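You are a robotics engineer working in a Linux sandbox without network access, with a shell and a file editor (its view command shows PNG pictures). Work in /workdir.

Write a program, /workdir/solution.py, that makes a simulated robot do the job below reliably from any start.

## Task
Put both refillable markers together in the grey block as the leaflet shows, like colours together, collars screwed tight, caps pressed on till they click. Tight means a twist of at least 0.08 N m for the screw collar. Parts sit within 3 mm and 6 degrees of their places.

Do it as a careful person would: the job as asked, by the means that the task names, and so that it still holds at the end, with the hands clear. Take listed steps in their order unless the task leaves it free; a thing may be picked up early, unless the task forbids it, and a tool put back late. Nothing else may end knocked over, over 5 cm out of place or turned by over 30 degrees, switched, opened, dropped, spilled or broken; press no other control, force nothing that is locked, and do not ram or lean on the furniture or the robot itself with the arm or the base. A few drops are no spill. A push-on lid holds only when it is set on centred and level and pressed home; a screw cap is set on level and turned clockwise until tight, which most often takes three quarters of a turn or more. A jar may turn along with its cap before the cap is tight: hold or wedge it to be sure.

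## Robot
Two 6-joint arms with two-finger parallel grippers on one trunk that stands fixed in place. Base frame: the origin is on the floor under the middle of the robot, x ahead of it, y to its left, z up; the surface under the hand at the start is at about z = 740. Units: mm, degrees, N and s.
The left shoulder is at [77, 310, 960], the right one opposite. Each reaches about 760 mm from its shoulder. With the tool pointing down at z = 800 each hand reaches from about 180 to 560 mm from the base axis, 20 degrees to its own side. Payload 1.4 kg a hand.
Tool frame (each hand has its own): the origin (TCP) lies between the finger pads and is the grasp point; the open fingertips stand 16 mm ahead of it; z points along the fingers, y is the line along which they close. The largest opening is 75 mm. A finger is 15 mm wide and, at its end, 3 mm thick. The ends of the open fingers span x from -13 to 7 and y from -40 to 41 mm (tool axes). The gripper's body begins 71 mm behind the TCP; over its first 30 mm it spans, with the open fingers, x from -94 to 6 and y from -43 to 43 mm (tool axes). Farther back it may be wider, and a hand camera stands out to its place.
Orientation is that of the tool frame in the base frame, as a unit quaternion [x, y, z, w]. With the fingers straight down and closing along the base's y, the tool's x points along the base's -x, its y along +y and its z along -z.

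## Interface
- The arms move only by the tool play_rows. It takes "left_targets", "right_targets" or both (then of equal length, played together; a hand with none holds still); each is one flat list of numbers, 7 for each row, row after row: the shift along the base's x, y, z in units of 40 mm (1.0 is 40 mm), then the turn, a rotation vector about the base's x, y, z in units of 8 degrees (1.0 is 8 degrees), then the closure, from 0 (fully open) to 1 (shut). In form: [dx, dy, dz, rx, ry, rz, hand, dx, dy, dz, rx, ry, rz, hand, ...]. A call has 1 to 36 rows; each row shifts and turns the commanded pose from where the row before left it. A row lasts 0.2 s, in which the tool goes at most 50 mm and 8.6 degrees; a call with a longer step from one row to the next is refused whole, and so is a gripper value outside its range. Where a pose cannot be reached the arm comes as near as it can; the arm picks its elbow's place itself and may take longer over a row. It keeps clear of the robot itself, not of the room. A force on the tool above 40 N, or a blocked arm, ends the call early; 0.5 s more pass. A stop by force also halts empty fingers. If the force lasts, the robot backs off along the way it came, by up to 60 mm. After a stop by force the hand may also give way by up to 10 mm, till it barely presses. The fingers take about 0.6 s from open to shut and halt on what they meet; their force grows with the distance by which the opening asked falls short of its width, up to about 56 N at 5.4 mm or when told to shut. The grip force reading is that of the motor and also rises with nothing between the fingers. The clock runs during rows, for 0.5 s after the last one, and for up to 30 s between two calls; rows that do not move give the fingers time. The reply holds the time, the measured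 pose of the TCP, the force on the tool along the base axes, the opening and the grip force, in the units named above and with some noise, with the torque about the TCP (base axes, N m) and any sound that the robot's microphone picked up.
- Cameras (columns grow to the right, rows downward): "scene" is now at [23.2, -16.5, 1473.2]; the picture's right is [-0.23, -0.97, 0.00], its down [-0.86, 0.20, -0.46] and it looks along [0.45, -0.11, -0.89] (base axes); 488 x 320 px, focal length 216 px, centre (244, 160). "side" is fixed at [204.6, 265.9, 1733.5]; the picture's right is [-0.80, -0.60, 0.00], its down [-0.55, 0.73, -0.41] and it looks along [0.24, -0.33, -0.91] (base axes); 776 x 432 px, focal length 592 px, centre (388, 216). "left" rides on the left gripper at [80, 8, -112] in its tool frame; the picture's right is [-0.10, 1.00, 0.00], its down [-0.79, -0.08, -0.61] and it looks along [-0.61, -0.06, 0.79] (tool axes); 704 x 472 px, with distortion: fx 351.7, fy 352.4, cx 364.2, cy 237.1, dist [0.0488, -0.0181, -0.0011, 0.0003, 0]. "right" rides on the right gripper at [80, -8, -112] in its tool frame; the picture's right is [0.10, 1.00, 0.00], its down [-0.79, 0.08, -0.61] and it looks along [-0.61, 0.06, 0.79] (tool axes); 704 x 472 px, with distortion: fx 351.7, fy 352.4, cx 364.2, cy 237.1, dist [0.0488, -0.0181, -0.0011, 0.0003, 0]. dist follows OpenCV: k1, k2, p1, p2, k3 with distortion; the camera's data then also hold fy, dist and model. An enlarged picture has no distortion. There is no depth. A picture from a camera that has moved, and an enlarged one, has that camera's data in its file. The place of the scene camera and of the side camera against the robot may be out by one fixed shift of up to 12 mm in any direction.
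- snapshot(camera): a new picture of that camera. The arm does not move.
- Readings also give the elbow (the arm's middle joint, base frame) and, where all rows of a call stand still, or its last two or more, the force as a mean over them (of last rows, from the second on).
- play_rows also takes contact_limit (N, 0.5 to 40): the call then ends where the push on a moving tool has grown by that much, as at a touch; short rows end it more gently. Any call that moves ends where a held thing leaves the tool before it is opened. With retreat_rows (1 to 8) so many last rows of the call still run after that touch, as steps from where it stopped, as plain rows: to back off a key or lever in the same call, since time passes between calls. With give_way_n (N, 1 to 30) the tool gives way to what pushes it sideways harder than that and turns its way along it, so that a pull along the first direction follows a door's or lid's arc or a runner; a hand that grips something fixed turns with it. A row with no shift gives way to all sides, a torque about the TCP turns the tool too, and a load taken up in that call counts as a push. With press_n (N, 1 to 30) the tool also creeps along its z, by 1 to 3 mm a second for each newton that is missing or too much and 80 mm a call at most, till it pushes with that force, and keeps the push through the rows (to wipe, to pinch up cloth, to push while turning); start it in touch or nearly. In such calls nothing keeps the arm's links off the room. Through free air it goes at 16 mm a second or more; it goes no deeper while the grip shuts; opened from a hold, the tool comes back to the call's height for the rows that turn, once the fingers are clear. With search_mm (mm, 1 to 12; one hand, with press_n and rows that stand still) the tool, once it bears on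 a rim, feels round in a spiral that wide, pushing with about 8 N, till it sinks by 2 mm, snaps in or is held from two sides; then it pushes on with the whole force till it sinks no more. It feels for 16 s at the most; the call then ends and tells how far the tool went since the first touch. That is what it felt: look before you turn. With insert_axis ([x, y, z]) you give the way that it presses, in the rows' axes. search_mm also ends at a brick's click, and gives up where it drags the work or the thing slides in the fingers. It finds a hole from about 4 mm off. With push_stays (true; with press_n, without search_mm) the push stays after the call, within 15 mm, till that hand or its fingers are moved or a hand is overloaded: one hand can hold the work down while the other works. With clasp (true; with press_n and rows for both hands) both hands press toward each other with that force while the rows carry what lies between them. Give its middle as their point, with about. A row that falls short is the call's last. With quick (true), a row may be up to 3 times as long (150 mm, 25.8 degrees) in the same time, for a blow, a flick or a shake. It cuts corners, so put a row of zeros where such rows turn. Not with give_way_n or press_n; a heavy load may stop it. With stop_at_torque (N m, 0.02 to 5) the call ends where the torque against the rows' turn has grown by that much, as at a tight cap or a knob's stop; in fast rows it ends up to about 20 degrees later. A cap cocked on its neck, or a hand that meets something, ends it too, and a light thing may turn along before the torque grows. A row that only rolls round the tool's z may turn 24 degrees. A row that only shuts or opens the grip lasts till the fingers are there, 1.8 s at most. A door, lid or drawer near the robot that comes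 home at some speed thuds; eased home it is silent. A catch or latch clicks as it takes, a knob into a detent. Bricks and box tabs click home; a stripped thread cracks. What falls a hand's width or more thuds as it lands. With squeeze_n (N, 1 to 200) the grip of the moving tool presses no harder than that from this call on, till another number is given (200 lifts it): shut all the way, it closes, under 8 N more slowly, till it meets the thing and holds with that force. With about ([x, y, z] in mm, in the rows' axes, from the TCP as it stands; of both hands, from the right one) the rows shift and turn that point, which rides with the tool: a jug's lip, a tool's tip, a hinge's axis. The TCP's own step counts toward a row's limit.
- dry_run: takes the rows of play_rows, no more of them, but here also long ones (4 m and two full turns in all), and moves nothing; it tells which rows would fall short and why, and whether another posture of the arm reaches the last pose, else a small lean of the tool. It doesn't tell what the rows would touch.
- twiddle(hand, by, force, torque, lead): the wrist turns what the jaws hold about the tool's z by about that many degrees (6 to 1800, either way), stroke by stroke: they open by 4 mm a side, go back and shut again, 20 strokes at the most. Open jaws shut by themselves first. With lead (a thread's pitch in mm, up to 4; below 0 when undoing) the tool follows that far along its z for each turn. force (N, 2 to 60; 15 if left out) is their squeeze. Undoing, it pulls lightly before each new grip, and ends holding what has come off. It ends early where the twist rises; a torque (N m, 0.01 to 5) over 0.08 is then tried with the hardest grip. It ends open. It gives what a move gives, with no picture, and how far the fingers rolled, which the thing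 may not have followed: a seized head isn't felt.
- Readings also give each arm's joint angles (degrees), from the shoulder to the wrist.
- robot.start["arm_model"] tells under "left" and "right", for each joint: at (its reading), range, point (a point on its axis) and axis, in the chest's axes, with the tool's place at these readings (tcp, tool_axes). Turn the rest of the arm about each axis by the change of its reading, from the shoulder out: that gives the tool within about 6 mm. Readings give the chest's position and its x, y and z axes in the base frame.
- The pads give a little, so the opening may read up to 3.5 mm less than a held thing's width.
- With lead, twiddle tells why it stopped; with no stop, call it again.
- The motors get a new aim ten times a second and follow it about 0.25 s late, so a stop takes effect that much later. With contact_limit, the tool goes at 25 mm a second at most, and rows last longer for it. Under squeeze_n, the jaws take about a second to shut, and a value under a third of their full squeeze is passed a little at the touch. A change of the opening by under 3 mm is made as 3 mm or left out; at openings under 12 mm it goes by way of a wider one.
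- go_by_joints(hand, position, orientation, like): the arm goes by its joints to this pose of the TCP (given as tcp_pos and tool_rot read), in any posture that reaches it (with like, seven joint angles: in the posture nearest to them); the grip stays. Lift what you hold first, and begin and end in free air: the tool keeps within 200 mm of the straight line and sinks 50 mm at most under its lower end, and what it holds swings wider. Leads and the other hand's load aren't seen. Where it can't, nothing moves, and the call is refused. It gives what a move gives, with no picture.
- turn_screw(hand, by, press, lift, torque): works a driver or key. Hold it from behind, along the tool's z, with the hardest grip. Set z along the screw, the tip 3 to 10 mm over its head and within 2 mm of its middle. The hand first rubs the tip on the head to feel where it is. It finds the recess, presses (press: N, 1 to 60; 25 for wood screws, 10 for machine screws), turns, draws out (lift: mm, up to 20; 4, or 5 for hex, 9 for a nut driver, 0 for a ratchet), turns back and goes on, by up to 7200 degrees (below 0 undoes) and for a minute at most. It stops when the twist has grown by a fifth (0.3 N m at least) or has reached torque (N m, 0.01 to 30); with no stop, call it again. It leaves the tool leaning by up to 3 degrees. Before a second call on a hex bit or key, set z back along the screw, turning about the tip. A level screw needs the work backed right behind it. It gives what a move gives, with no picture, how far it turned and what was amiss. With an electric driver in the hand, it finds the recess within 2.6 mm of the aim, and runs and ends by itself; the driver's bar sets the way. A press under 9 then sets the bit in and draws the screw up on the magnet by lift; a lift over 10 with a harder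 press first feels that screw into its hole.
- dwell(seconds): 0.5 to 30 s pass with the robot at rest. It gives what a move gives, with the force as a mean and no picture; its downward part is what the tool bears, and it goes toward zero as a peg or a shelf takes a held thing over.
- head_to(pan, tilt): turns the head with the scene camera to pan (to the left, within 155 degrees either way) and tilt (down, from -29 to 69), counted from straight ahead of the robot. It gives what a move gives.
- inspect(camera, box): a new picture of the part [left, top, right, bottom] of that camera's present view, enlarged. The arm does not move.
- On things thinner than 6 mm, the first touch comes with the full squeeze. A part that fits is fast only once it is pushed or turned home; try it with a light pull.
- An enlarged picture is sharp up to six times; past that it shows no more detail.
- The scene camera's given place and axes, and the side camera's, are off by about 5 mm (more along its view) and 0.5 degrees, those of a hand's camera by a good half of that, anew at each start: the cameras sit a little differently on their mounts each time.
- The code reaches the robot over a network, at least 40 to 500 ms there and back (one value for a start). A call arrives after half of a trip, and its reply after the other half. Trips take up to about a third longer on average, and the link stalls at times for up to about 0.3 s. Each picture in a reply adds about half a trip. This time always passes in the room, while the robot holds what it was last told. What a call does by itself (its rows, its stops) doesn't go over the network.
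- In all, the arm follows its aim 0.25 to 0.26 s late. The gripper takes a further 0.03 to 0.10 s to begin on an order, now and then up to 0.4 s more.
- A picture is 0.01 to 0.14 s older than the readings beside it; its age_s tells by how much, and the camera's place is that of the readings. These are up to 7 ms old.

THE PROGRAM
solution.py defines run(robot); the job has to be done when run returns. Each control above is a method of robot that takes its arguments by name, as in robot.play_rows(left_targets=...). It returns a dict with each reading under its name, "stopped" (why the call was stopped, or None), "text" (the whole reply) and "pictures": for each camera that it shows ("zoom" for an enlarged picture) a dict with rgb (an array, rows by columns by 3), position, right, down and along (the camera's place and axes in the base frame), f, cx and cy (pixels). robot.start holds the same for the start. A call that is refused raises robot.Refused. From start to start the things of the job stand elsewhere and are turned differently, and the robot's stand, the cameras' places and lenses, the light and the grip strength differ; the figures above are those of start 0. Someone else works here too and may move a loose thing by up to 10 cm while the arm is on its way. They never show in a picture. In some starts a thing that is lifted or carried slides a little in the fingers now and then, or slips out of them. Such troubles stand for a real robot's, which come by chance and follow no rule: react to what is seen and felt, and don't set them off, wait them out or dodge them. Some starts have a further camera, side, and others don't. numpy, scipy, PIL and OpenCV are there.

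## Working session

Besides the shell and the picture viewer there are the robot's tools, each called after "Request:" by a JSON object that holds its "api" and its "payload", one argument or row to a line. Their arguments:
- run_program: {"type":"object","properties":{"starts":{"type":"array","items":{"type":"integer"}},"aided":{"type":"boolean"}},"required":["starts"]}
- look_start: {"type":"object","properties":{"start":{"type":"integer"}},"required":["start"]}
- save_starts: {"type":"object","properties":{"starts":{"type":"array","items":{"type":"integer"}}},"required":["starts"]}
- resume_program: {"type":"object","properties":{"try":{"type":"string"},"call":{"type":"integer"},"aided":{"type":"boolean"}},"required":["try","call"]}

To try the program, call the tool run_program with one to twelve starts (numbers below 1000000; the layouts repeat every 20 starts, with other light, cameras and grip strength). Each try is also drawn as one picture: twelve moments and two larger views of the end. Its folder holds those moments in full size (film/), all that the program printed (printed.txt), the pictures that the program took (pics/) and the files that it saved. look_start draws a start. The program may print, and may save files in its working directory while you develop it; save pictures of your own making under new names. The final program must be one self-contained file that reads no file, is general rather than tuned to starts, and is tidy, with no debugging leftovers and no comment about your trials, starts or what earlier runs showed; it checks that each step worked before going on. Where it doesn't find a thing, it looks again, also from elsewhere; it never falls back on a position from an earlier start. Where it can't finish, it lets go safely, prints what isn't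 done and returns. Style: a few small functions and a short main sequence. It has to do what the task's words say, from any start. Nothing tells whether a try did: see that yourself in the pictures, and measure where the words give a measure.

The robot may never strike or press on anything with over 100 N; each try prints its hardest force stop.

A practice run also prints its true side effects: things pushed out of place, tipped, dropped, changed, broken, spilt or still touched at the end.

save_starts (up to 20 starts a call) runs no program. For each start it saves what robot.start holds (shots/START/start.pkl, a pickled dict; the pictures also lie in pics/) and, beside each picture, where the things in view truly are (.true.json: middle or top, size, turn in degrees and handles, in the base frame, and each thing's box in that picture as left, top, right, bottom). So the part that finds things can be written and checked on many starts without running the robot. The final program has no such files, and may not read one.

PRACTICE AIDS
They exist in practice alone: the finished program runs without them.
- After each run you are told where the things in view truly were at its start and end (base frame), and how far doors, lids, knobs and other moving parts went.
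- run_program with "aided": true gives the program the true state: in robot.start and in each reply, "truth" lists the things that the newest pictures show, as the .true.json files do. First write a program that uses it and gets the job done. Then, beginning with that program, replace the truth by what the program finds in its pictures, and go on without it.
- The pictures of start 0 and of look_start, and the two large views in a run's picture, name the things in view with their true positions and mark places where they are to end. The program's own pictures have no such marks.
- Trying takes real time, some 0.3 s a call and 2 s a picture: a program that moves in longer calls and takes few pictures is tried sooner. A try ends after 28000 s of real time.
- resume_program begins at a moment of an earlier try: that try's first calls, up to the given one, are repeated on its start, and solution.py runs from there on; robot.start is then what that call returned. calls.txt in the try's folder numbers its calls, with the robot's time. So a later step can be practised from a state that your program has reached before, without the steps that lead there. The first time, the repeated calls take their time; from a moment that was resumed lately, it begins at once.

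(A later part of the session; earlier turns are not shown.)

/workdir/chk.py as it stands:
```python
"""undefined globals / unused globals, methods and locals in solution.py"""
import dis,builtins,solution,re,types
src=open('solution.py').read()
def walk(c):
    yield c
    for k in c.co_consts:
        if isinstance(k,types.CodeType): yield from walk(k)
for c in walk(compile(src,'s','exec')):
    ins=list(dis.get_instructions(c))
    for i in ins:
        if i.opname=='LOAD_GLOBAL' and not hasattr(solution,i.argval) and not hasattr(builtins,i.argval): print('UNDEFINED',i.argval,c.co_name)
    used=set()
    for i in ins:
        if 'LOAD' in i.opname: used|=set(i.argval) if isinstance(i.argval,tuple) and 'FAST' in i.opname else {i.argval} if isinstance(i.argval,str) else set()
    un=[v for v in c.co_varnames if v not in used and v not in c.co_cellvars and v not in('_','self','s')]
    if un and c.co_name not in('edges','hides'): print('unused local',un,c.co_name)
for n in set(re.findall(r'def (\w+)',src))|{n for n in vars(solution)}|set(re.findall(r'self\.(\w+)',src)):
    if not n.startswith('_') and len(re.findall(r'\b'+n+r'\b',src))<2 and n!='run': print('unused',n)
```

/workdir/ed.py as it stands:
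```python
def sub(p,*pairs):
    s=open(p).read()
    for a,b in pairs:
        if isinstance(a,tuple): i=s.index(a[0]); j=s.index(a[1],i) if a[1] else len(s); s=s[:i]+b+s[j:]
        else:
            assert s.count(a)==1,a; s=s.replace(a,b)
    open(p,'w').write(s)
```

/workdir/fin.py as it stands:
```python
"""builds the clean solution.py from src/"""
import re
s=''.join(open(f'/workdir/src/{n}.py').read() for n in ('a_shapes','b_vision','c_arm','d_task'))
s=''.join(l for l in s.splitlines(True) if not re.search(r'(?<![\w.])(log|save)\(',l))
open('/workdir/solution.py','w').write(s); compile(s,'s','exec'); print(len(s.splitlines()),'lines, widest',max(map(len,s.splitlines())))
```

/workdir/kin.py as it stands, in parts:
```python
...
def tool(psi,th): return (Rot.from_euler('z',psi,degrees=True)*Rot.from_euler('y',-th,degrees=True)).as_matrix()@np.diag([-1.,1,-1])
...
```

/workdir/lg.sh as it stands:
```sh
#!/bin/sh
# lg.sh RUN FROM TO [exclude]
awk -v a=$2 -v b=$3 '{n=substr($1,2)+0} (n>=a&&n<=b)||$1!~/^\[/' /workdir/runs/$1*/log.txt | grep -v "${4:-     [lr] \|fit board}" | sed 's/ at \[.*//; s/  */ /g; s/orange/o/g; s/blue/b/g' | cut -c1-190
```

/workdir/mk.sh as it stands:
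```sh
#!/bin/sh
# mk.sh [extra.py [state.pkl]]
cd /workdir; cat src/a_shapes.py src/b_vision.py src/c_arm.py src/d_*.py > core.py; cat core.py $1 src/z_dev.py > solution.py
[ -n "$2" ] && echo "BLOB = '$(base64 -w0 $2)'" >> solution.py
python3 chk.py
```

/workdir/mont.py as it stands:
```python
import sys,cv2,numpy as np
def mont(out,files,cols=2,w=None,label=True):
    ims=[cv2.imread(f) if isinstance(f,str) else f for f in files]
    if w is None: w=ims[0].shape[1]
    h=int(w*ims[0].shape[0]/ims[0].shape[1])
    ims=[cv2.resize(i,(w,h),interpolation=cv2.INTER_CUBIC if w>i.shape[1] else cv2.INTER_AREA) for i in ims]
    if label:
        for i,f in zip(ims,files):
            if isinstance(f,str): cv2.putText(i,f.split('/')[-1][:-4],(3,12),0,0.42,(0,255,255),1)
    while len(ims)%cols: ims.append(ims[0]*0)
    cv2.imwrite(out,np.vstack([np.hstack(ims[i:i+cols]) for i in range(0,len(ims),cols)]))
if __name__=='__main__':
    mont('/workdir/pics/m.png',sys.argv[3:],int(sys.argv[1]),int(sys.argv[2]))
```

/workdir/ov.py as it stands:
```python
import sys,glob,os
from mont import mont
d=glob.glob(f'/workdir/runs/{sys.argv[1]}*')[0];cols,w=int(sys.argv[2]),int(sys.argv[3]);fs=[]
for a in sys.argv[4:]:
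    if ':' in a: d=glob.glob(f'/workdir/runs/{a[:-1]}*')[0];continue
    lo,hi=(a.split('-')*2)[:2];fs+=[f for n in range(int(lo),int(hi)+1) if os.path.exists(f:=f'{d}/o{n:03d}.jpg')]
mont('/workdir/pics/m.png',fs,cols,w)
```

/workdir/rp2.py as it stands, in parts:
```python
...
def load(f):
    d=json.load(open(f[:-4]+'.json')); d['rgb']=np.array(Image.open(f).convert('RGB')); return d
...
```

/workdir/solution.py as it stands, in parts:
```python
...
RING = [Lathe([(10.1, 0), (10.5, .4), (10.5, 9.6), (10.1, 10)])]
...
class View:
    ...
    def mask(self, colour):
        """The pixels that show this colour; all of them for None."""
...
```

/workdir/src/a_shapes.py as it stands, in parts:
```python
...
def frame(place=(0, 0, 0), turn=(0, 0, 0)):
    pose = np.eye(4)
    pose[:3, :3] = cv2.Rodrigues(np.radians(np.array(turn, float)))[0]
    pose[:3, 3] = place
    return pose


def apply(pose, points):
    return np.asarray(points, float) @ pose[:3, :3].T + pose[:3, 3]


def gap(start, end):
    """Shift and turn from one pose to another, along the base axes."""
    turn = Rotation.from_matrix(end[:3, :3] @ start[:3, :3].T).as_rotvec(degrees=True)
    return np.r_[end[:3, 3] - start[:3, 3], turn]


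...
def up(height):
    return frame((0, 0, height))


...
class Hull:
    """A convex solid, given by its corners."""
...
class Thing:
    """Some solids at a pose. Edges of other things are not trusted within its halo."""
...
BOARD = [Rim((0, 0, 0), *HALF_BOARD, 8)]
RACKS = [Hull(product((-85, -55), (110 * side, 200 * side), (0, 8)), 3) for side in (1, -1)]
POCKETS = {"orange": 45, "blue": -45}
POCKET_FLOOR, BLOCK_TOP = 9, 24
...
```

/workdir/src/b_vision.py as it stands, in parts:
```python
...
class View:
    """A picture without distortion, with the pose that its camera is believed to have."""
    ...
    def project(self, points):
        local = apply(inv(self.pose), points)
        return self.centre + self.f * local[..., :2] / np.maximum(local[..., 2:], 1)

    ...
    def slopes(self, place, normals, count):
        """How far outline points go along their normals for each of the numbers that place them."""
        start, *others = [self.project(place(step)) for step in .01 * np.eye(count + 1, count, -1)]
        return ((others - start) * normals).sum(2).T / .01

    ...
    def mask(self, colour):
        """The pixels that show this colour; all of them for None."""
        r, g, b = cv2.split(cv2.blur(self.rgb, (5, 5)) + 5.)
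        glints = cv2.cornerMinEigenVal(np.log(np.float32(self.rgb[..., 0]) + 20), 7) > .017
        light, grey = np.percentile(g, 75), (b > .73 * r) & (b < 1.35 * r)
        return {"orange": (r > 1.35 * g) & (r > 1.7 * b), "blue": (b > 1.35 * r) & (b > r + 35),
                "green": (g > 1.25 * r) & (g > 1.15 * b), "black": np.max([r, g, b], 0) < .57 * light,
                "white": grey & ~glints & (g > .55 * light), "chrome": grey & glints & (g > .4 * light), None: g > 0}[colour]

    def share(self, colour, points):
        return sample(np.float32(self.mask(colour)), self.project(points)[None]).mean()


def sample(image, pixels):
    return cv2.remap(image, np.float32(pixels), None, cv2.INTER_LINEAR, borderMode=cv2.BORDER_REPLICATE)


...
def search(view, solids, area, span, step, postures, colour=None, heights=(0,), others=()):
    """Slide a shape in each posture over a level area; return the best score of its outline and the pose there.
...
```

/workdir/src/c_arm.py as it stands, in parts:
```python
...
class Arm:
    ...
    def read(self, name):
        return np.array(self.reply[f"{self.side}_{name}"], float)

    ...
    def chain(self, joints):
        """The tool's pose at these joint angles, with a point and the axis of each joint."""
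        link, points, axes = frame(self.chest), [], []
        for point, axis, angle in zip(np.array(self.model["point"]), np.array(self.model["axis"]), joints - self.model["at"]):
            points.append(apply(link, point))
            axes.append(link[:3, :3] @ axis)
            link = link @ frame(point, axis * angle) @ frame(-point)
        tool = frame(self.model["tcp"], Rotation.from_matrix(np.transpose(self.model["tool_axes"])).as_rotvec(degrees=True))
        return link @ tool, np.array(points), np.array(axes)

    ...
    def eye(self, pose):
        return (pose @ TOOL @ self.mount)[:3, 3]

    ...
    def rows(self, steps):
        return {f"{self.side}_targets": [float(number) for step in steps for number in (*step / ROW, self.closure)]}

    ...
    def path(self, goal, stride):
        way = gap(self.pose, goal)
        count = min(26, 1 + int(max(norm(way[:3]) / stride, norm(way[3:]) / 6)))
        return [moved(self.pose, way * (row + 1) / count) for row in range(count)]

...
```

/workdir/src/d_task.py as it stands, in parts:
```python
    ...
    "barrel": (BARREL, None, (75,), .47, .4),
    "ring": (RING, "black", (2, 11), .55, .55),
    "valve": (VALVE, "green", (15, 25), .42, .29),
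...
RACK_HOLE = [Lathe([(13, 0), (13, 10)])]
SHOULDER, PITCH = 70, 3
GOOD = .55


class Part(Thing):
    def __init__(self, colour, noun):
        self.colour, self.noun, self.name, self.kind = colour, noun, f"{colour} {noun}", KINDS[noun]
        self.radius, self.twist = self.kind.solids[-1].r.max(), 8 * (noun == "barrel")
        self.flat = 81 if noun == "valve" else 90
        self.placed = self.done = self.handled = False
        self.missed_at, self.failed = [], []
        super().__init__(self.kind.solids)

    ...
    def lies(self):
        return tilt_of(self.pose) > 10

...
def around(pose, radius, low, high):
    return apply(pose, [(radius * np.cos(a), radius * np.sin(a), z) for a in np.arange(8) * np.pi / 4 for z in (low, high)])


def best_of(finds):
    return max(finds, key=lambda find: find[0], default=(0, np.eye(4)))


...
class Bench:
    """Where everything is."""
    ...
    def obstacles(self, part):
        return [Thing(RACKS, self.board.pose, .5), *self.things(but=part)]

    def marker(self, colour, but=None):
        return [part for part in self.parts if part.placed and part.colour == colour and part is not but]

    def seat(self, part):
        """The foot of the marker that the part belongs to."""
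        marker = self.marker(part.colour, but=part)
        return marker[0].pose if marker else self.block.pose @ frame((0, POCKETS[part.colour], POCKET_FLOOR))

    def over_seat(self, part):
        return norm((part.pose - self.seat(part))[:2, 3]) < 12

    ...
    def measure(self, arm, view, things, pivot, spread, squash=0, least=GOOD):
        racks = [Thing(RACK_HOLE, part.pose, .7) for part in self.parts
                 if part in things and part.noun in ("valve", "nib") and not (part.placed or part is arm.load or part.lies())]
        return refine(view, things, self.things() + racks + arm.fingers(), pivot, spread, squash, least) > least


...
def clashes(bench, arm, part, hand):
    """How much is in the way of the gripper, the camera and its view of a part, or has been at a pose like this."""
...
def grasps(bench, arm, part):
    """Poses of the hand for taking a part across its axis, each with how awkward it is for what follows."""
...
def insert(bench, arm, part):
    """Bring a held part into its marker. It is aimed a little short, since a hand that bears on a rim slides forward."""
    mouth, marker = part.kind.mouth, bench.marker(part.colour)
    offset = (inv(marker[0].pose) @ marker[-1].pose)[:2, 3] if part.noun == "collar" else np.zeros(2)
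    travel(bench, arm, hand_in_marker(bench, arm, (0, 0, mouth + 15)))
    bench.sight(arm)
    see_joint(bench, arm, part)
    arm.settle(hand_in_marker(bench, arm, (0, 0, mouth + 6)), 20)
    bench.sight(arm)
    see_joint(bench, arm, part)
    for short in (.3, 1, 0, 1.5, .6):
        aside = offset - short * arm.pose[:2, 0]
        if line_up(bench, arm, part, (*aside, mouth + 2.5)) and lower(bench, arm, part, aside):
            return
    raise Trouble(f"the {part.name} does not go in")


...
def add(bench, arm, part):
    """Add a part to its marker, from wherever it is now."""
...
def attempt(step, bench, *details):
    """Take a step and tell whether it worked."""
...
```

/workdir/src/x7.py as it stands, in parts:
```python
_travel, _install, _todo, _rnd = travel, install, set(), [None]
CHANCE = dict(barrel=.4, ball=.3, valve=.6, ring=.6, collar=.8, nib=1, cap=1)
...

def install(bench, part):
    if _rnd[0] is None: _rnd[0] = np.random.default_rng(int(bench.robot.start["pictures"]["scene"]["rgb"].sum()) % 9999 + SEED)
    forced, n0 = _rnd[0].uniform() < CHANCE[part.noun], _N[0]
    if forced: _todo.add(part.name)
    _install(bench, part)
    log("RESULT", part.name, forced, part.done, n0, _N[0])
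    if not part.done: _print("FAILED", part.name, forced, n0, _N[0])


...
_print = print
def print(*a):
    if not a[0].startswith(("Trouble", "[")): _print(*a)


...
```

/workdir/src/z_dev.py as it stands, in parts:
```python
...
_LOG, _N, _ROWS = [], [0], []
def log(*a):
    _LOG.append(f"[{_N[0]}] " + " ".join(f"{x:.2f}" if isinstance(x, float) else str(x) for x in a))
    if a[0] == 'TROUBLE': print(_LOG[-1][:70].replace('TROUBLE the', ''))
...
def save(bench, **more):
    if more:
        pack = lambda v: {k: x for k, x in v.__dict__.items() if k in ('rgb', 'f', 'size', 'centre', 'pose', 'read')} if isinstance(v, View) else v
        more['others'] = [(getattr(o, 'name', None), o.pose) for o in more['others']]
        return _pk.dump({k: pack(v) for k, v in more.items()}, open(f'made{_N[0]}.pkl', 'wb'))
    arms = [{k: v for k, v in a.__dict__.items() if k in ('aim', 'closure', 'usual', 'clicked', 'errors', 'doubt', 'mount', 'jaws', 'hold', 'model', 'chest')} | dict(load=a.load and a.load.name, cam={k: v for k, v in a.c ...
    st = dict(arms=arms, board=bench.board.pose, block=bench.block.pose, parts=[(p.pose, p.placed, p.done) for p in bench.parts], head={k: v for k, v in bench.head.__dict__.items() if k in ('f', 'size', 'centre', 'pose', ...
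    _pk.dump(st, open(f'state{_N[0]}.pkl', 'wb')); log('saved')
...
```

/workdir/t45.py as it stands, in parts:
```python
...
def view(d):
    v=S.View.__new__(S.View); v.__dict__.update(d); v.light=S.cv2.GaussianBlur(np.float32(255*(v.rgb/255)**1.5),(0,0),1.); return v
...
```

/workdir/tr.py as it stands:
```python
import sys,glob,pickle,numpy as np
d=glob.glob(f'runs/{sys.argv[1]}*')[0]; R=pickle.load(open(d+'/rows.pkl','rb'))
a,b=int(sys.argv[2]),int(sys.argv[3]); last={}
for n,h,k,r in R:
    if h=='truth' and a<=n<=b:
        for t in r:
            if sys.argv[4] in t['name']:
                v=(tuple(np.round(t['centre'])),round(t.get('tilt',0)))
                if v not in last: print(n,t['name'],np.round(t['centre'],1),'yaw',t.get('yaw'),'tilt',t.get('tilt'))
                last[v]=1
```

View /workdir/pics/m.png

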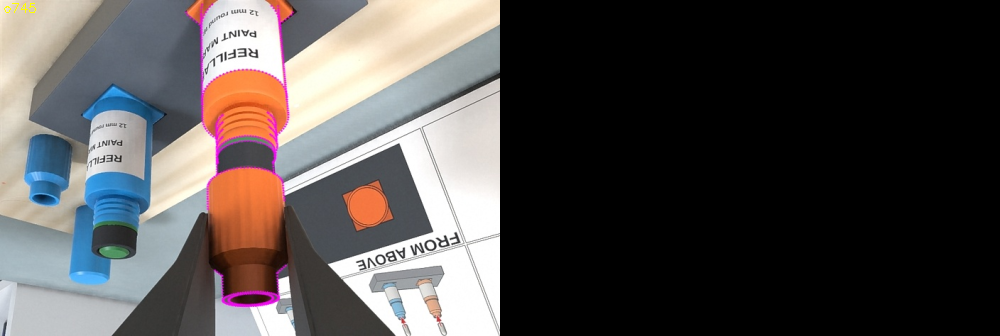

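```bash
cd /workdir && python3 lt.py 040_start139 500 640 ring a | cut -c1-520; python3 tr.py 040_start139 515 640 barrel | cut -c1-80 | head -12;  python3 lt.py 040_start137 795 1070 nib | cut -c1-300; python3 ov.py 040_start139 3 400 548-561
```

```text
sv0.94(528,-210 0°) g[0+0 r0,0,0] p(-0.2,-1.8,-21.3) p(-0.7,0.2,0.0) GRIP@511 18.5/2N T(535,-205,767 0°) T(535,-205,874 0°) T(542,-47,877 0°) T(542,-47,873 0°) T(570,-75,784 90°) DROP TROUBLE@518 d
 g[27+25 r0,0,-60] MADE@544 0.62(527,-56,854.5 yaw-135 0°) g[0+25 r0,0,0] p(0.5,-0.9,-21.4) p(-1.4,0.3,-0.6) p(3.2,0.4,-3.4) p(-0.5,-0.6,2.0) p(-0.2,0.3,0.1) GRIP@560 16.1/1N TROUBLE@561  blue ring has slipped
 g[26+25 r0,0,-60] MADE@589 0.66(529,-48,850.7 yaw63 0°) g[0+55 r0,0,-60] p(3.4,1.7,-21.4) p(0.5,-1.3,-0.6) p(1.5,0.1,0.6) p(2.6,0.6,-0.4) p(3.3,2.4,-1.2) p(-0.4,0.1,-2.5) p(0.3,0.3,0.9) GRIP@609 21.3/6N TROUBLE@615 er is not where it was
 TROUBLE@620 er is not where it was
 down 6>0 STOP the force on the tool passed its limit at 40 N (th TROUBLE@626  right arm was stopped
 down 6>0 sv0.77(588,-84 90°) g[3+0 r0,32,0]
515 marker barrel [540.  45. 801.] yaw -90.0 tilt 0
515 marker barrel [540. -45. 801.] yaw -90.0 tilt 0
560 marker barrel [541. -44. 801.] yaw -90.0 tilt 2
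561 marker barrel [540. -44. 801.] yaw -90.0 tilt 0
609 marker barrel [541. -44. 801.] yaw -90.0 tilt 1
610 marker barrel [539. -45. 813.] yaw -90.0 tilt 1
612 marker barrel [538. -42. 837.] yaw -90.0 tilt 1
613 marker barrel [543. -41. 836.] yaw -31.0 tilt 7
614 marker barrel [544. -42. 836.] yaw -31.0 tilt 7
617 marker barrel [543. -42. 837.] yaw -31.0 tilt 7
618 marker barrel [544. -42. 837.] yaw -31.0 tilt 7
622 marker barrel [543. -42. 837.] yaw -31.0 tilt 6
sv0.67(479,-181 0°) g[0+0 r0,0,0] p(-1.1,-1.1,-28.9) p(-0.5,0.0,0.8) p(-0.1,-0.7,0.6) GRIP@808 9.2/18N T(470,-181,780 0°) T(474,-214,756 91°) DROP TROUBLE@811 d
 sv0.71(497,-213 90°) g[24+0 r0,0,0] MADE@830 0.86(496,-211,770.9 yaw-165 90°) g[39+42 r23,3,-5] p(3.2,-12.6,-26.5) p(-0.5,-3.3,-8.2) p(-0.9,-3.1,-8.1) p(-0.7,-3.0,-8.3) STOP the force on the tool passed its limit at 44 N (th TROUBLE@844  right arm was stopped
 sv0.68(467,-217 90°) g[24+0 r0,0,0] MADE@865 0.84(495,-211,771.8 yaw-165 90°) g[51+20 r21,18,-3] p(12.3,-8.7,-23.8) p(3.6,1.0,-7.8) p(3.4,1.0,-7.6) p(3.7,1.1,-7.6) p(5.0,1.2,-7.8) STOP the force on the tool passed its limit at 42 N (th TROUBLE@881  right arm was stopped
 sv0.67(498,-211 90°) g[24+0 r0,0,0] MADE@901 0.82(496,-211,770.4 yaw-165 90°) g[43+43 r6,-12,-7] p(-6.8,-7.5,-24.4) p(-9.0,-0.7,-5.1) p(-8.3,0.4,-3.5) p(-8.3,0.4,-3.5) p(-8.4,0.3,-3.6) p(-8.4,0.3,-3.5) GRIP@920 14.7/8N TROUBLE@920 as not caught properly
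 sv0.69(469,-217 90°) g[24+0 r0,0,0] MADE@942 0.80(496,-211,770.3 yaw-164 89°) g[45+17 r3,2,-5] p(2.6,-4.3,-29.1) p(0.7,2.1,-4.7) p(-0.7,3.3,-6.0) p(-1.0,3.2,-5.8) p(0.1,3.0,-2.1) T(477,-213,757 96°) STOP the force on the tool passed its limit at 46 N (th T(480,-214,756 91°) GRIP@960 7.6/7N STOP the
 sv0.69(502,-208 90°) g[24+0 r0,0,0] MADE@982 0.83(499,-209,771.3 yaw-160 90°) g[42+20 r2,-13,-2] p(-4.4,-4.3,-26.1) STOP the force on the tool passed its limit at 40 N (th TROUBLE@990  right arm was stopped
 sv0.69(502,-208 90°) g[24+0 r0,0,0] MADE@1011 0.82(499,-209,771.5 yaw-161 90°) g[41+26 r19,17,0] p(9.1,-8.3,-23.1) p(1.9,-1.1,-9.6) p(1.6,-1.1,-9.4) p(2.2,-0.8,-9.5) p(2.3,-0.7,-9.3) STOP the force on the tool passed its limit at 42 N (th TROUBLE@1027  right arm was stopped
 sv0.69(502,-208 90°) g[24+0 r0,0,0] MADE@1049 0.84(500,-208,769.9 yaw-160 90°) g[48+43 r21,2,-2] p(2.1,-10.6,-25.2) p(-1.8,-4.0,-7.5) p(-2.1,-3.9,-7.3) p(-2.4,-3.8,-7.2) p(-2.6,-3.7,-7.5) STOP the force on the tool passed its limit at 43 N (th TROUBLE@1065  right arm was stopped
```

View /workdir/pics/m.png

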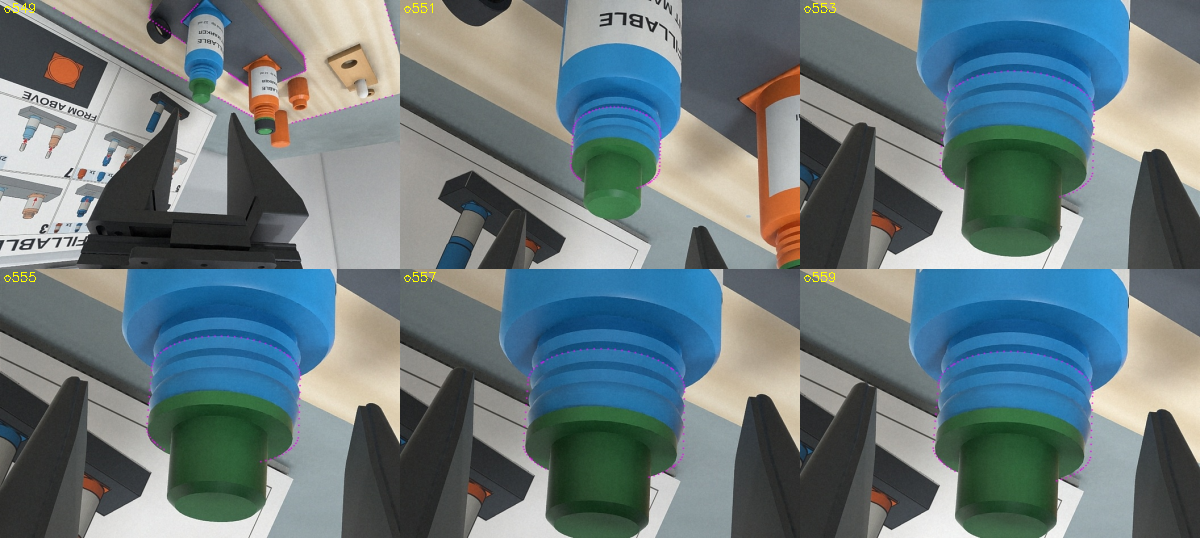

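```bash
cd /workdir && cp -r src bak/src_040 && python3 - <<'EOF'
from ed import sub
sub('src/b_vision.py',
('''        light, grey = np.percentile(g, 75), (b > .73 * r) & (b < 1.35 * r)
''','''        light, grey = np.percentile(g, 75), (b > .73 * r) & (b < 1.35 * r)
'''),
('''"black": np.max([r, g, b], 0) < .57 * light,''','''"black": (g < .55 * light) & (np.ptp([r, g, b], 0) < 21),'''))
sub('src/a_shapes.py',
('''RACKS = [Hull(product((-85, -55), (110 * side, 200 * side), (0, 8)), 3) for side in (1, -1)]
''','''RACKS = [Hull(product(x, np.multiply(y, side), (0, 8)), 3)
         for x, y in (((-85, -55), (110, 200)), ((-78, -62), (222, 238))) for side in (1, -1)]
'''))
sub('src/d_task.py',
('''    mouth, marker = part.kind.mouth, bench.marker(part.colour)
    offset = (inv(marker[0].pose) @ marker[-1].pose)[:2, 3] if part.noun == "collar" else np.zeros(2)
''','''    mouth = part.kind.mouth
'''),
('''        aside = offset - short * arm.pose[:2, 0]''','''        aside = -short * arm.pose[:2, 0]'''),
('''        self.missed_at, self.failed = [], []
''','''        self.tries, self.missed_at, self.failed = 0, [], []
'''),
(('def install(',None),'''def next_part(bench):
    """The first part in the leaflet's order that is still to be added, unless its marker has been given up."""
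    to_do = [part for part in bench.parts if not part.done]
    given_up = [part.colour for part in to_do if part.tries == TRIES]
    return next((part for part in to_do if part.colour not in given_up), None)


def install(bench, part):
    """Try once to add a part. A collar that ends elsewhere may have dragged the ring off, so that is seen to again."""
    arm = bench.arms[part.colour]
    arm.clicked &= part.tries > 0
    part.tries += 1
    part.done, part.handled = attempt(add, bench, arm, part), True
    any(attempt(free_hand, bench, arm, part, part.tries % 2) for _ in range(3))
    if part.noun == "collar" and not (arm.load or part.pose is None or bench.over_seat(part)):
        ring = bench.marker(part.colour)[-1]
        ring.done, ring.tries = False, 0
    save(bench)


def run(robot):
    bench = Bench(robot)
    if attempt(prepare, bench):
        while part := next_part(bench):
            install(bench, part)
    left = [part.name for part in bench.parts if not part.done]
    print("Not done: " + ", ".join(left) if left else "Both markers are put together.")
'''),
('''GOOD = .55
''','''GOOD, TRIES = .55, 8
'''),
)
sub('src/x7.py',
(('''    forced, n0 =''','''SEED = '''),'''    if not hasattr(part, 'n0'):
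        part.forced, part.n0 = _rnd[0].uniform() < CHANCE[part.noun], _N[0]
        if part.forced: _todo.add(part.name)
    _install(bench, part)
    if part.done or part.tries == TRIES:
        log("RESULT", part.name, part.forced, part.done, part.n0, _N[0]); part.forced = False
        if not part.done: _print("FAILED", part.name, part.n0, _N[0])


'''))
EOF
./mk.sh src/x7.py; python3 --version; OMP_NUM_THREADS=1 python3 t48.py 031 032 039 040 | sed 's/np.float64//g';  N=$(grep -h -E "made .* ring" runs/039*/log.txt runs/040*/log.txt | sed -E 's/^\[([0-9]+).*/\1/' | tr '\n' ' '); OMP_NUM_THREADS=1 timeout 500 python3 t45.py '0[34][09]' $N 2>&1 | grep -v guess | grep ring | cut -c1-48 | sed 's/start//; s/orange/o/; s/blue/b/' | paste - - -
```

```text
unused restore
Python 3.13.15
[(3.8), (2.9), (2.5), (110.2), (2.1), (3.8), (2.1), (2.5), (3.4), (2.1), (110.6), (4.2), 'TypeError("\'NoneType\' object is not callable")', (2.1), (4.3), (2.9), (110.1), (4.2), (110.2), (2.7), (4.2), (2.1), (4.2), (2.1)]
['cap', 'collar', 'barrel', 'ring', 'valve', 'ball', 'nib'] [0.58 0.72 0.54 0.58 0.52 0.38 0.57] [0.8  0.79 0.6  0.9  0.61 0.53 0.68]
True 101/made514 o ring 0.96  err [ 1.	True 101/made595 b ring 0.35  not there	True 101/made668 b ring 0.00  not there
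True 101/made698 b ring 0.91  err [ 0.  	True 101/made759 b ring 0.94  err [-0.  	True 101/made816 b ring 0.91  err [-1.  
True 104/made537 o ring 0.92  err [-2.	True 107/made538 o ring 0.94  err [0. 	True 107/made576 o ring 0.94  err [-0.
True 107/made659 b ring 0.94  err [1. 1.	True 107/made707 b ring 0.95  err [-1. -	True 107/made746 b ring 0.93  err [0. 0.
True 107/made785 b ring 0.93  err [-3.  	False 107/made823 b ring 0.94  not there	True 112/made329 o ring 0.94  err [ 0.
True 112/made555 b ring 0.96  err [-0.  	True 137/made480 b ring 0.96  err [0. 0.	True 138/made443 b ring 0.96  err [0. 0.
True 139/made463 o ring 0.90  err [ 2.	True 139/made544 b ring 0.14  not there	True 139/made589 b ring 0.12  not there
True 139/made660 b ring 0.90  err [0. 1.	True 139/made708 b ring 0.92  err [-4. -	True 139/made741 b ring 0.90  err [-1.  
True 139/made779 b ring 0.91  err [-4.  	True 139/made814 b ring 0.87  err [-1.  	True 139/made858 b ring 0.90  err [-0.  
True 139/made891 b ring 0.92  err [-4. -	True 139/made924 b ring 0.88  err [-0.  	True 139/made969 b ring 0.76  err [-1.  
True 140/made324 o ring 0.96  err [ 1.	True 141/made468 b ring 0.96  err [-0. -	True 142/made562 o ring 0.95  err [-0.
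True 142/made643 b ring 0.96  err [ 1. -		
```

```bash
cd /workdir && python3 - <<'EOF'
from ed import sub
sub('src/b_vision.py',
(('''        light, grey = np.percentile''','''    def share'''),'''        light = np.percentile(g, 75)
        grey, dark = (b > .73 * r) & (b < 1.35 * r), np.max([r, g, b], 0) < .57 * light
        return {"orange": (r > 1.35 * g) & (r > 1.7 * b), "blue": (b > 1.35 * r) & (b > r + 35),
                "green": (g > 1.25 * r) & (g > 1.15 * b), "dark": dark, "black": dark & (np.ptp([r, g, b], 0) < 21),
                "white": grey & ~glints & (g > .55 * light), "chrome": grey & glints & (g > .4 * light), None: g > 0}[colour]

'''))
sub('src/d_task.py',('''(RING, "black", (2, 11)''','''(RING, "dark", (2, 11)'''))
EOF
./mk.sh src/x7.py; OMP_NUM_THREADS=1 python3 t48.py 031 032 039 040 | sed 's/np.float64//g'; OMP_NUM_THREADS=1 timeout 400 python3 rp2.py 040 >/dev/null
cat > t46.py <<'EOF'
import glob,pickle,numpy as np,json,cv2
import solution as S
from rp2 import load
for f in sorted(glob.glob('runs/*/rings.pkl')):
    seen={}
    for r in pickle.load(open(f,'rb')):
        if r['by'][0]=='measure' and r['q']>.55: seen[r['n']]=r
    o=[]
    for n,r in seen.items():
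        v=S.View(load(r['file']),r['cam']); pts=S.around(r['pose'],9,3,7)
        ch=np.sort(np.ptp(S.sample(np.float32(cv2.blur(v.rgb,(5,5))),v.project(pts)[None])[0],axis=1))
        o.append((v.share('black',pts),'%d%s c%d'%(n,r['by'][1][4],ch[6])))
    if o: print(f[5:17],len(o),' | '.join('%.2f %s'%x for x in sorted(o)[:7]))
EOF
python3 t46.py
```

```text
unused restore
[(3.8), (2.9), (2.5), (1.8), (2.1), (3.8), (2.1), (2.5), (3.4), (2.1), (3.2), (4.2), (2.5), (2.1), (4.3), (2.9), (3.8), (4.2), (2.5), (2.7), (4.2), (2.1), (4.2), (2.1)]
['cap', 'collar', 'barrel', 'ring', 'valve', 'ball', 'nib'] [0.58 0.72 0.54 0.92 0.52 0.38 0.54] [0.8  0.79 0.6  0.95 0.61 0.53 0.67]
031_start103 19 0.86 298j c4 | 0.91 268j c9 | 1.00 245l c7 | 1.00 247l c8 | 1.00 251h c9 | 1.00 255h c6 | 1.00 258h c6
031_start114 25 0.81 295j c4 | 0.81 333j c1 | 0.94 293h c4 | 1.00 269l c1 | 1.00 271l c3 | 1.00 273l c3 | 1.00 276h c4
039_start101 40 0.00 602l c44 | 0.00 604l c29 | 0.00 606l c57 | 0.00 608l c63 | 0.00 610l c51 | 0.26 613h c22 | 0.33 617h c20
039_start104 22 0.69 604j c5 | 0.69 605j c5 | 0.94 567h c4 | 0.94 569j c4 | 1.00 510l c3 | 1.00 512l c4 | 1.00 514l c5
039_start107 39 0.75 850j c1 | 0.94 606j c1 | 0.94 848h c1 | 0.97 604h c1 | 1.00 510l c1 | 1.00 512l c0 | 1.00 514l c1
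039_start112 16 0.00 336l c86 | 0.75 588j c4 | 0.78 586h c5 | 1.00 303l c2 | 1.00 305l c3 | 1.00 308h c3 | 1.00 562l c2
039_start118 10 0.88 523j c2 | 1.00 501l c2 | 1.00 503l c2 | 1.00 506h c4 | 1.00 510h c1 | 1.00 513h c1 | 1.00 515h c1
039_start136 5 0.00 683j c45 | 0.00 684j c45 | 1.00 663l c1 | 1.00 665l c3 | 1.00 669h c2
040_start137 28 0.75 439j c10 | 0.75 513j c5 | 0.80 437h c8 | 0.85 511h c6 | 1.00 415l c5 | 1.00 417l c8 | 1.00 419l c8
040_start138 32 0.81 406j c1 | 0.88 404h c1 | 0.98 462h c1 | 1.00 485j c2 | 1.00 471h c1 | 1.00 378l c1 | 1.00 380l c1
040_start139 74 0.00 527j c43 | 0.00 551l c56 | 0.00 553l c43 | 0.00 555l c42 | 0.06 559l c41 | 0.06 557l c35 | 0.11 604l c24
040_start140 19 0.75 386j c6 | 0.75 387j c5 | 0.94 353h c4 | 0.94 355j c6 | 1.00 299l c1 | 1.00 301l c2 | 1.00 304h c7
040_start141 27 0.75 499j c3 | 0.97 429j c3 | 1.00 401l c2 | 1.00 403l c3 | 1.00 405l c3 | 1.00 408h c3 | 1.00 412h c3
```

```bash
cd /workdir && cat > t50.py <<'EOF'
import glob,pickle,numpy as np,json,cv2
import solution as S
from rp2 import load
for f in sorted(glob.glob('runs/*/rings.pkl')):
    seen={}
    for r in pickle.load(open(f,'rb')):
        if r['by'][0]=='measure' and r['q']>.55: seen[r['n']]=r
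    T,F,C=[],[],{}
    for n,r in seen.items():
        v=S.View(load(r['file']),r['cam']); pts=S.around(r['pose'],9,3,7)
        m=v.mask('dark')&~(v.mask('green')|v.mask('blue')|v.mask('orange'))
        s=S.sample(np.float32(m),v.project(pts)[None]).mean()
        (T if v.share('black',pts)>.6 else F).append(round(float(s),2))
        C.setdefault(r['name'],np.median(S.sample(np.float32(v.rgb),v.project(pts)[None])[0],0).astype(int))
    if T: print(f[5:17],min(T),F[:14],*C.values())
EOF
python3 t50.py
```

```text
031_start103 0.75 [] [43 37 31] [27 24 20]
031_start114 0.81 [] [47 45 43] [35 33 30]
039_start101 0.62 [0.0, 0.0, 0.0, 0.0, 0.0, 0.21, 0.22, 0.56, 0.52] [53 45 37] [29 27 22]
039_start104 0.69 [] [44 41 36] [35 31 27]
039_start107 0.75 [] [37 38 38] [31 29 28]
039_start112 0.75 [0.0] [38 37 33] [30 32 31]
039_start118 0.81 [] [41 42 40]
039_start136 1.0 [0.0, 0.0] [45 42 41]
040_start137 0.75 [] [43 39 34] [36 34 28]
040_start138 0.75 [] [44 43 42] [24 23 22]
040_start139 0.69 [0.0, 0.0, 0.0, 0.0, 0.0, 0.0, 0.26, 0.0, 0.01, 0.05, 0.2, 0.06, 0.06, 0.5] [40 39 38] [28 28 28]
040_start140 0.75 [] [35 33 32] [32 30 26]
040_start141 0.75 [] [55 53 49] [36 33 29]
```

```bash
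cd /workdir && python3 - <<'EOF'
from ed import sub
sub('src/b_vision.py',('np.ptp([r, g, b], 0) < 21','np.ptp([.9 * r, g, 1.1 * b], 0) < 21'))
EOF
./mk.sh src/x7.py; sed -i "s/sorted(o)\[:7\]/[x for x in sorted(o) if .15<x[0]<.76][:9]/" t46.py; python3 t46.py; python3 fin.py; python3 chk.py; cp solution.py bak/final_041.py; cp -r src bak/src_041; grep -n "log\|save\|print" solution.py; awk 'length>130' solution.py | wc -l
```

```text
unused restore
031_start103 19 
031_start114 25 
039_start101 40 0.26 613h c22 | 0.27 617h c20 | 0.46 827l c6 | 0.55 825l c5 | 0.62 768l c2 | 0.62 823l c2 | 0.75 707l c3
039_start104 22 0.69 604j c5 | 0.69 605j c5
039_start107 39 0.75 850j c1
039_start112 16 0.75 588j c4
039_start118 10 
039_start136 5 
040_start137 28 0.75 439j c10 | 0.75 513j c5
040_start138 32 0.75 404h c1
040_start139 74 0.18 600l c22 | 0.19 615h c29 | 0.19 620h c28 | 0.23 611h c22 | 0.38 823l c7 | 0.38 825l c7 | 0.38 829l c7 | 0.38 833l c7 | 0.44 978l c6
040_start140 19 0.75 386j c6 | 0.75 387j c5
040_start141 27 0.75 499j c3
1196 lines, widest 138
283:        glints = cv2.cornerMinEigenVal(np.log(np.float32(self.rgb[..., 0]) + 20), 7) > .017
1156:        print(f"Trouble: {trouble}")
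1196:    print("Not done: " + ", ".join(left) if left else "Both markers are put together.")
6
```

```bash
cd /workdir && awk 'length>125 {print FILENAME": "length": "$0}' src/[a-d]_*.py | grep -v "log(" | cut -c5-
```

```text
a_shapes.py: 132: VALVE = [Lathe([(6.5, 0), (7.75, 1.2), (7.75, 18), (10.5, 18), (10.5, 20), (7, 20), (7, 29.8), (5.8, 31)], [(10.5, 20), (5.8, 31)])]
b_vision.py: 127:                 "green": (g > 1.25 * r) & (g > 1.15 * b), "dark": dark, "black": dark & (np.ptp([.9 * r, g, 1.1 * b], 0) < 21),
b_vision.py: 127:         return np.vstack([apply(pose @ inv(thing.pose), own[0]) for pose, thing, own in zip(poses(x + step), trial, outlines)])
b_vision.py: 128:     for share, window in [(1, 1000), (.6, 1000), (.3, 1000)] * wide + [(0, window) for window in (12, 9, 7, 5, 3, 2, 2)[wide:]]:
c_arm.py: 126:         for point, axis, angle in zip(np.array(self.model["point"]), np.array(self.model["axis"]), joints - self.model["at"]):
c_arm.py: 138:         return np.hstack([slopes, slopes, slopes * slopes[2] / 7, np.kron(bends, slopes), np.kron(np.eye(2), tool[:3, :3]), np.eye(6, 3)])
c_arm.py: 138:         effects, noise = self.effects(self.tool), np.diag(np.square([.2] * 3 + [.06] * 3)) + 2 * inv(slopes.T @ slopes + 1e-4 * np.eye(6))
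c_arm.py: 137:         weight, news = inv(effects @ self.doubt @ effects.T + noise), gap(self.tool, view.pose @ inv(self.mount)) - effects @ self.errors
d_task.py: 128:         """Its pose when it is tilted that far towards x, with its middle over the origin and its lowest point level with it."""
d_task.py: 131:         others = [Thing(other.solids, other.pose, 10) if other.noun == part.noun else other for other in self.things(but=part)[1:]]
d_task.py: 126:                  if part in things and part.noun in ("valve", "nib") and not (part.placed or part is arm.load or part.lies())]
d_task.py: 128:     """Rise over all that is not well beyond the way, and go to above the goal. Up there the fingers cannot lean back as far."""
d_task.py: 132:             score, pose = best_of(search(view, solids, area, (25, 25), 1, postures, colour or part.colour, [end * part.kind.height])
```

```bash
cd /workdir && python3 - <<'EOF'
from ed import sub
sub('src/a_shapes.py',
('(7, 29.8), (5.8, 31)], [(10.5, 20)','(7, 29.8), (5.8, 31)],\n               [(10.5, 20)'))
sub('src/b_vision.py',
('''(g > 1.15 * b), "dark": dark, "black"''','''(g > 1.15 * b), None: g > 0,
                "dark": dark, "black"'''),
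(''' (g > .4 * light), None: g > 0}''',''' (g > .4 * light)}'''),
('''        return np.vstack([apply(pose @ inv(thing.pose), own[0]) for pose''','''        return np.vstack([apply(pose @ inv(thing.pose), own[0])
                          for pose'''),
('''    for share, window in [(1, 1000), (.6, 1000), (.3, 1000)] * wide + [(0, window) for window in (12, 9, 7, 5, 3, 2, 2)[wide:]]:
''','''    rough, fine = [(share, 1000) for share in (1, .6, .3)], [(0, window) for window in (12, 9, 7, 5, 3, 2, 2)]
    for share, window in rough + fine[1:] if wide else fine:
'''))
sub('src/c_arm.py',
('''        link, points, axes = frame(self.chest), [], []
        for point, axis, angle in zip(np.array(self.model["point"]), np.array(self.model["axis"]), joints - self.model["at"]):''',
'''        model, link, points, axes = self.model, frame(self.chest), [], []
        for point, axis, angle in zip(np.array(model["point"]), np.array(model["axis"]), joints - model["at"]):'''),
('''        return np.hstack([slopes, slopes, slopes * slopes[2] / 7, np.kron(bends, slopes), np.kron(np.eye(2), tool[:3, :3]), np.eye(6, 3)])''',
'''        sag, coupling, mount = slopes * slopes[2] / 7, np.kron(bends, slopes), np.kron(np.eye(2), tool[:3, :3])
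        return np.hstack([slopes, slopes, sag, coupling, mount, np.eye(6, 3)])'''),
('''        effects, noise = self.effects(self.tool), np.diag(np.square([.2] * 3 + [.06] * 3)) + 2 * inv(slopes.T @ slopes + 1e-4 * np.eye(6))
        weight, news = inv(effects @ self.doubt @ effects.T + noise), gap(self.tool, view.pose @ inv(self.mount)) - effects @ self.errors
''','''        noise = np.diag(np.square([.2] * 3 + [.06] * 3)) + 2 * inv(slopes.T @ slopes + 1e-4 * np.eye(6))
        effects = self.effects(self.tool)
        weight = inv(effects @ self.doubt @ effects.T + noise)
        news = gap(self.tool, view.pose @ inv(self.mount)) - effects @ self.errors
'''))
sub('src/d_task.py',
('''Its pose when it is tilted that far towards x, with its middle over the origin and its lowest point level with it.''','''Its pose when it rests on the plane z = 0, tilted that far towards x, with its middle over the origin.'''),
('''if other.noun == part.noun else other for other in''','''if other.noun == part.noun else other
                  for other in'''),
('''        racks = [Thing(RACK_HOLE, part.pose, .7) for part in self.parts
                 if part in things and part.noun in ("valve", "nib") and not (part.placed or part is arm.load or part.lies())]
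''','''        standing = [part for part in self.parts if part in things and not (part.placed or part is arm.load or part.lies())]
        racks = [Thing(RACK_HOLE, part.pose, .7) for part in standing if part.noun in ("valve", "nib")]
'''),
('''Rise over all that is not well beyond the way, and go to above the goal. Up there the fingers cannot lean back as far.''','''Rise over all that is near the way and go to above the goal. Up there the fingers cannot lean back as far.'''),
('''            score, pose = best_of(search(view, solids, area, (25, 25), 1, postures, colour or part.colour, [end * part.kind.height])
                                  for end in (.15, .9))''','''            score, pose = best_of(search(view, solids, area, (25, 25), 1, postures, colour or part.colour, [height])
                                  for height in np.multiply((.15, .9), part.kind.height))'''))
EOF
./mk.sh; OMP_NUM_THREADS=1 python3 t48.py 040 | sed 's/np.float64//g'; OMP_NUM_THREADS=1 python3 t45.py 040_start140 | tail -3
cat > t51.py <<'EOF'
"""replays the first calls of a recorded try through the present solution.py and compares the rows"""
import sys,glob,pickle,os,re,numpy as np
import solution as S
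from rp2 import load
d=glob.glob('runs/'+sys.argv[1])[0]; R=pickle.load(open(d+'/rows.pkl','rb')); plays={r[0]:r[2:] for r in R if r[1]!='truth'}
dry={int(x[1]):x[2] for x in re.finditer(r'\[(\d+)\] +dry (.*)',open(d+'/log.txt').read())}
pics=[f for f in sorted(glob.glob(d+'/pics/*.png'),key=lambda f:int(os.path.basename(f).split('_')[0])) if '/000_' not in f]
class F:
    start=plays[0][1]; Refused=RuntimeError; k=0
    def play_rows(s,**k):
        s.k+=1; a,b=[np.array(next(v for n,v in x.items() if 'targets' in n)) for x in(k,plays[s.k][0])]
        if a.shape!=b.shape or abs(a-b).max()>1e-3: sys.exit(f'differs at call {s.k}')
        return plays[s.k][1]
    def dry_run(s,**k): s.k+=1; return {'text':dry[s.k]}
    def head_to(s,**k): s.k+=1; return {}
    def snapshot(s,camera): s.k+=1; return {'pictures':{camera:load(pics.pop(0))}}
    def inspect(s,camera,box): s.k+=1; return {'pictures':{'zoom':load(pics.pop(0))}}
S.run(F())
EOF
python3 fin.py; python3 chk.py; python3 t51.py 040_start138; grep -m3 "line orange barrel" runs/040_start138/log.txt | cut -c1-40; cp solution.py bak/final_041.py; rm -r bak/src_041; cp -r src bak/src_041
```

```text
unused restore
[(2.5), (2.7), (4.2), (2.1), (4.2), (2.1)]
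['cap', 'collar', 'barrel', 'ring', 'valve', 'ball', 'nib'] [0.75 0.75 0.54 0.92 0.56 0.47 0.57] [0.8  0.79 0.59 0.95 0.6  0.54 0.68]
4 / 4 mean s 8.0
1204 lines, widest 125
[68] line orange barrel [ 0.73 -0.44 -0.
[71] line orange barrel [ 1.1   0.59  0.
[74] line orange barrel [ 0.28 -0.68  0.differs at call 132
```

```bash
cd /workdir && ./lg.sh 040_start138 128 134 "far|learn|fit" | cut -c1-110 | tail -7; grep -h " grasp " runs/040*/log.txt | awk '$5==0 && $6>0 {print $3,$4,$6}' | sort | uniq -c
```

```text
[132] l 8 [129.1 -95.5 -81.3 -0.5 0.1 -19.5] t 163.20 F [-3.8, 0.8, 0.1] M [-0.01, 0.06, 0.03] op 28.40 0.00 
[133] fit board+ q 0.89 d [ 0.08 -0.41 -2.22 0.28 0.06 -0.01]
[133] far board+ q 0.89 d [ 0.13 -0.06 -0.16 0.04 -0.02 0.04]
[133] far board+ q 0.89 d [ 0.13 -0.06 -0.16 0.05 -0.02 0.04]
[133] sight 0.89 [-0.26 0.92 1.01 -0.28 -0.06 0.01]
[133] learn 1.26 204
[134] l 11 [ -1. -1.9 -80.8 0.2 0.1 -0. ] t 167.10 F [-2.6, 0.5, 0.8] M [0.01, 0.01, 0.01] op 28.40 0.00 
      1 blue ring 25.00
```

```bash
cd /workdir && python3 - <<'EOF'
from ed import sub
sub('src/a_shapes.py',
(('RACKS = [','POCKETS = '),'''RACKS = [Hull(product((-85, -55), (110 * side, 200 * side), (0, 8)), 3) for side in (1, -1)]
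CUPS = [Hull(product((-78, -62), (222 * side, 238 * side), (0, 6)), 3) for side in (1, -1)]
'''))
sub('src/d_task.py',
('[Thing(RACKS, self.board.pose, .5)','[Thing(RACKS if part.noun == "ball" else RACKS + CUPS, self.board.pose, .5)'))
EOF
python3 fin.py; python3 chk.py; export OMP_NUM_THREADS=1; (python3 t51.py 040_start138 & python3 t51.py 040_start142; wait) 2>&1; grep -h -m1 DROP runs/040_start1{38,42}/log.txt
cat > t52.py <<'EOF'
import pickle,numpy as np,solution as S
R=pickle.load(open('runs/040_start138/rows.pkl','rb'))
class F: start=R[0][3]
b=S.Bench(F()); b.board.pose=b.block.pose=S.frame((540,0,750)); rnd=np.random.default_rng(0)
AT=dict(barrel=(610,135),cap=(610,210),collar=(537,135),ring=(535,205),valve=(470,130),nib=(470,180),ball=(470,230)); out={}
for k in range(20):
    for p in b.parts: p.placed=False; p.pose=S.frame((*(np.multiply(AT[p.noun],(1,b.arms[p.colour].sign))+rnd.normal(0,2,2)),750+4*(p.noun=='ball')))
    for p in b.parts:
        a=b.arms[p.colour]; out.setdefault(p.noun,[]).append(S.clashes(b,a,p,next(S.grasps(b,a,p))[1]))
        p.pose=b.seat(p)@S.up(p.kind.seat); p.placed=True
print({k:(int(np.count_nonzero(v)),float(max(v))) for k,v in out.items()})
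EOF
python3 t52.py; cp solution.py bak/final_041.py; rm -r bak/src_041; cp -r src bak/src_041
```

```text
1204 lines, widest 125
differs at call 178
differs at call 208
[208] DROP orange valve False [519.36  62.84 885.9 ]
[178] DROP blue ball False [ 526.75 -104.74  879.14]
{'barrel': (0, 0.0), 'ball': (0, 0.0), 'valve': (0, 0.0), 'ring': (0, 0.0), 'collar': (0, 0.0), 'nib': (0, 0.0), 'cap': (0, 0.0)}
```

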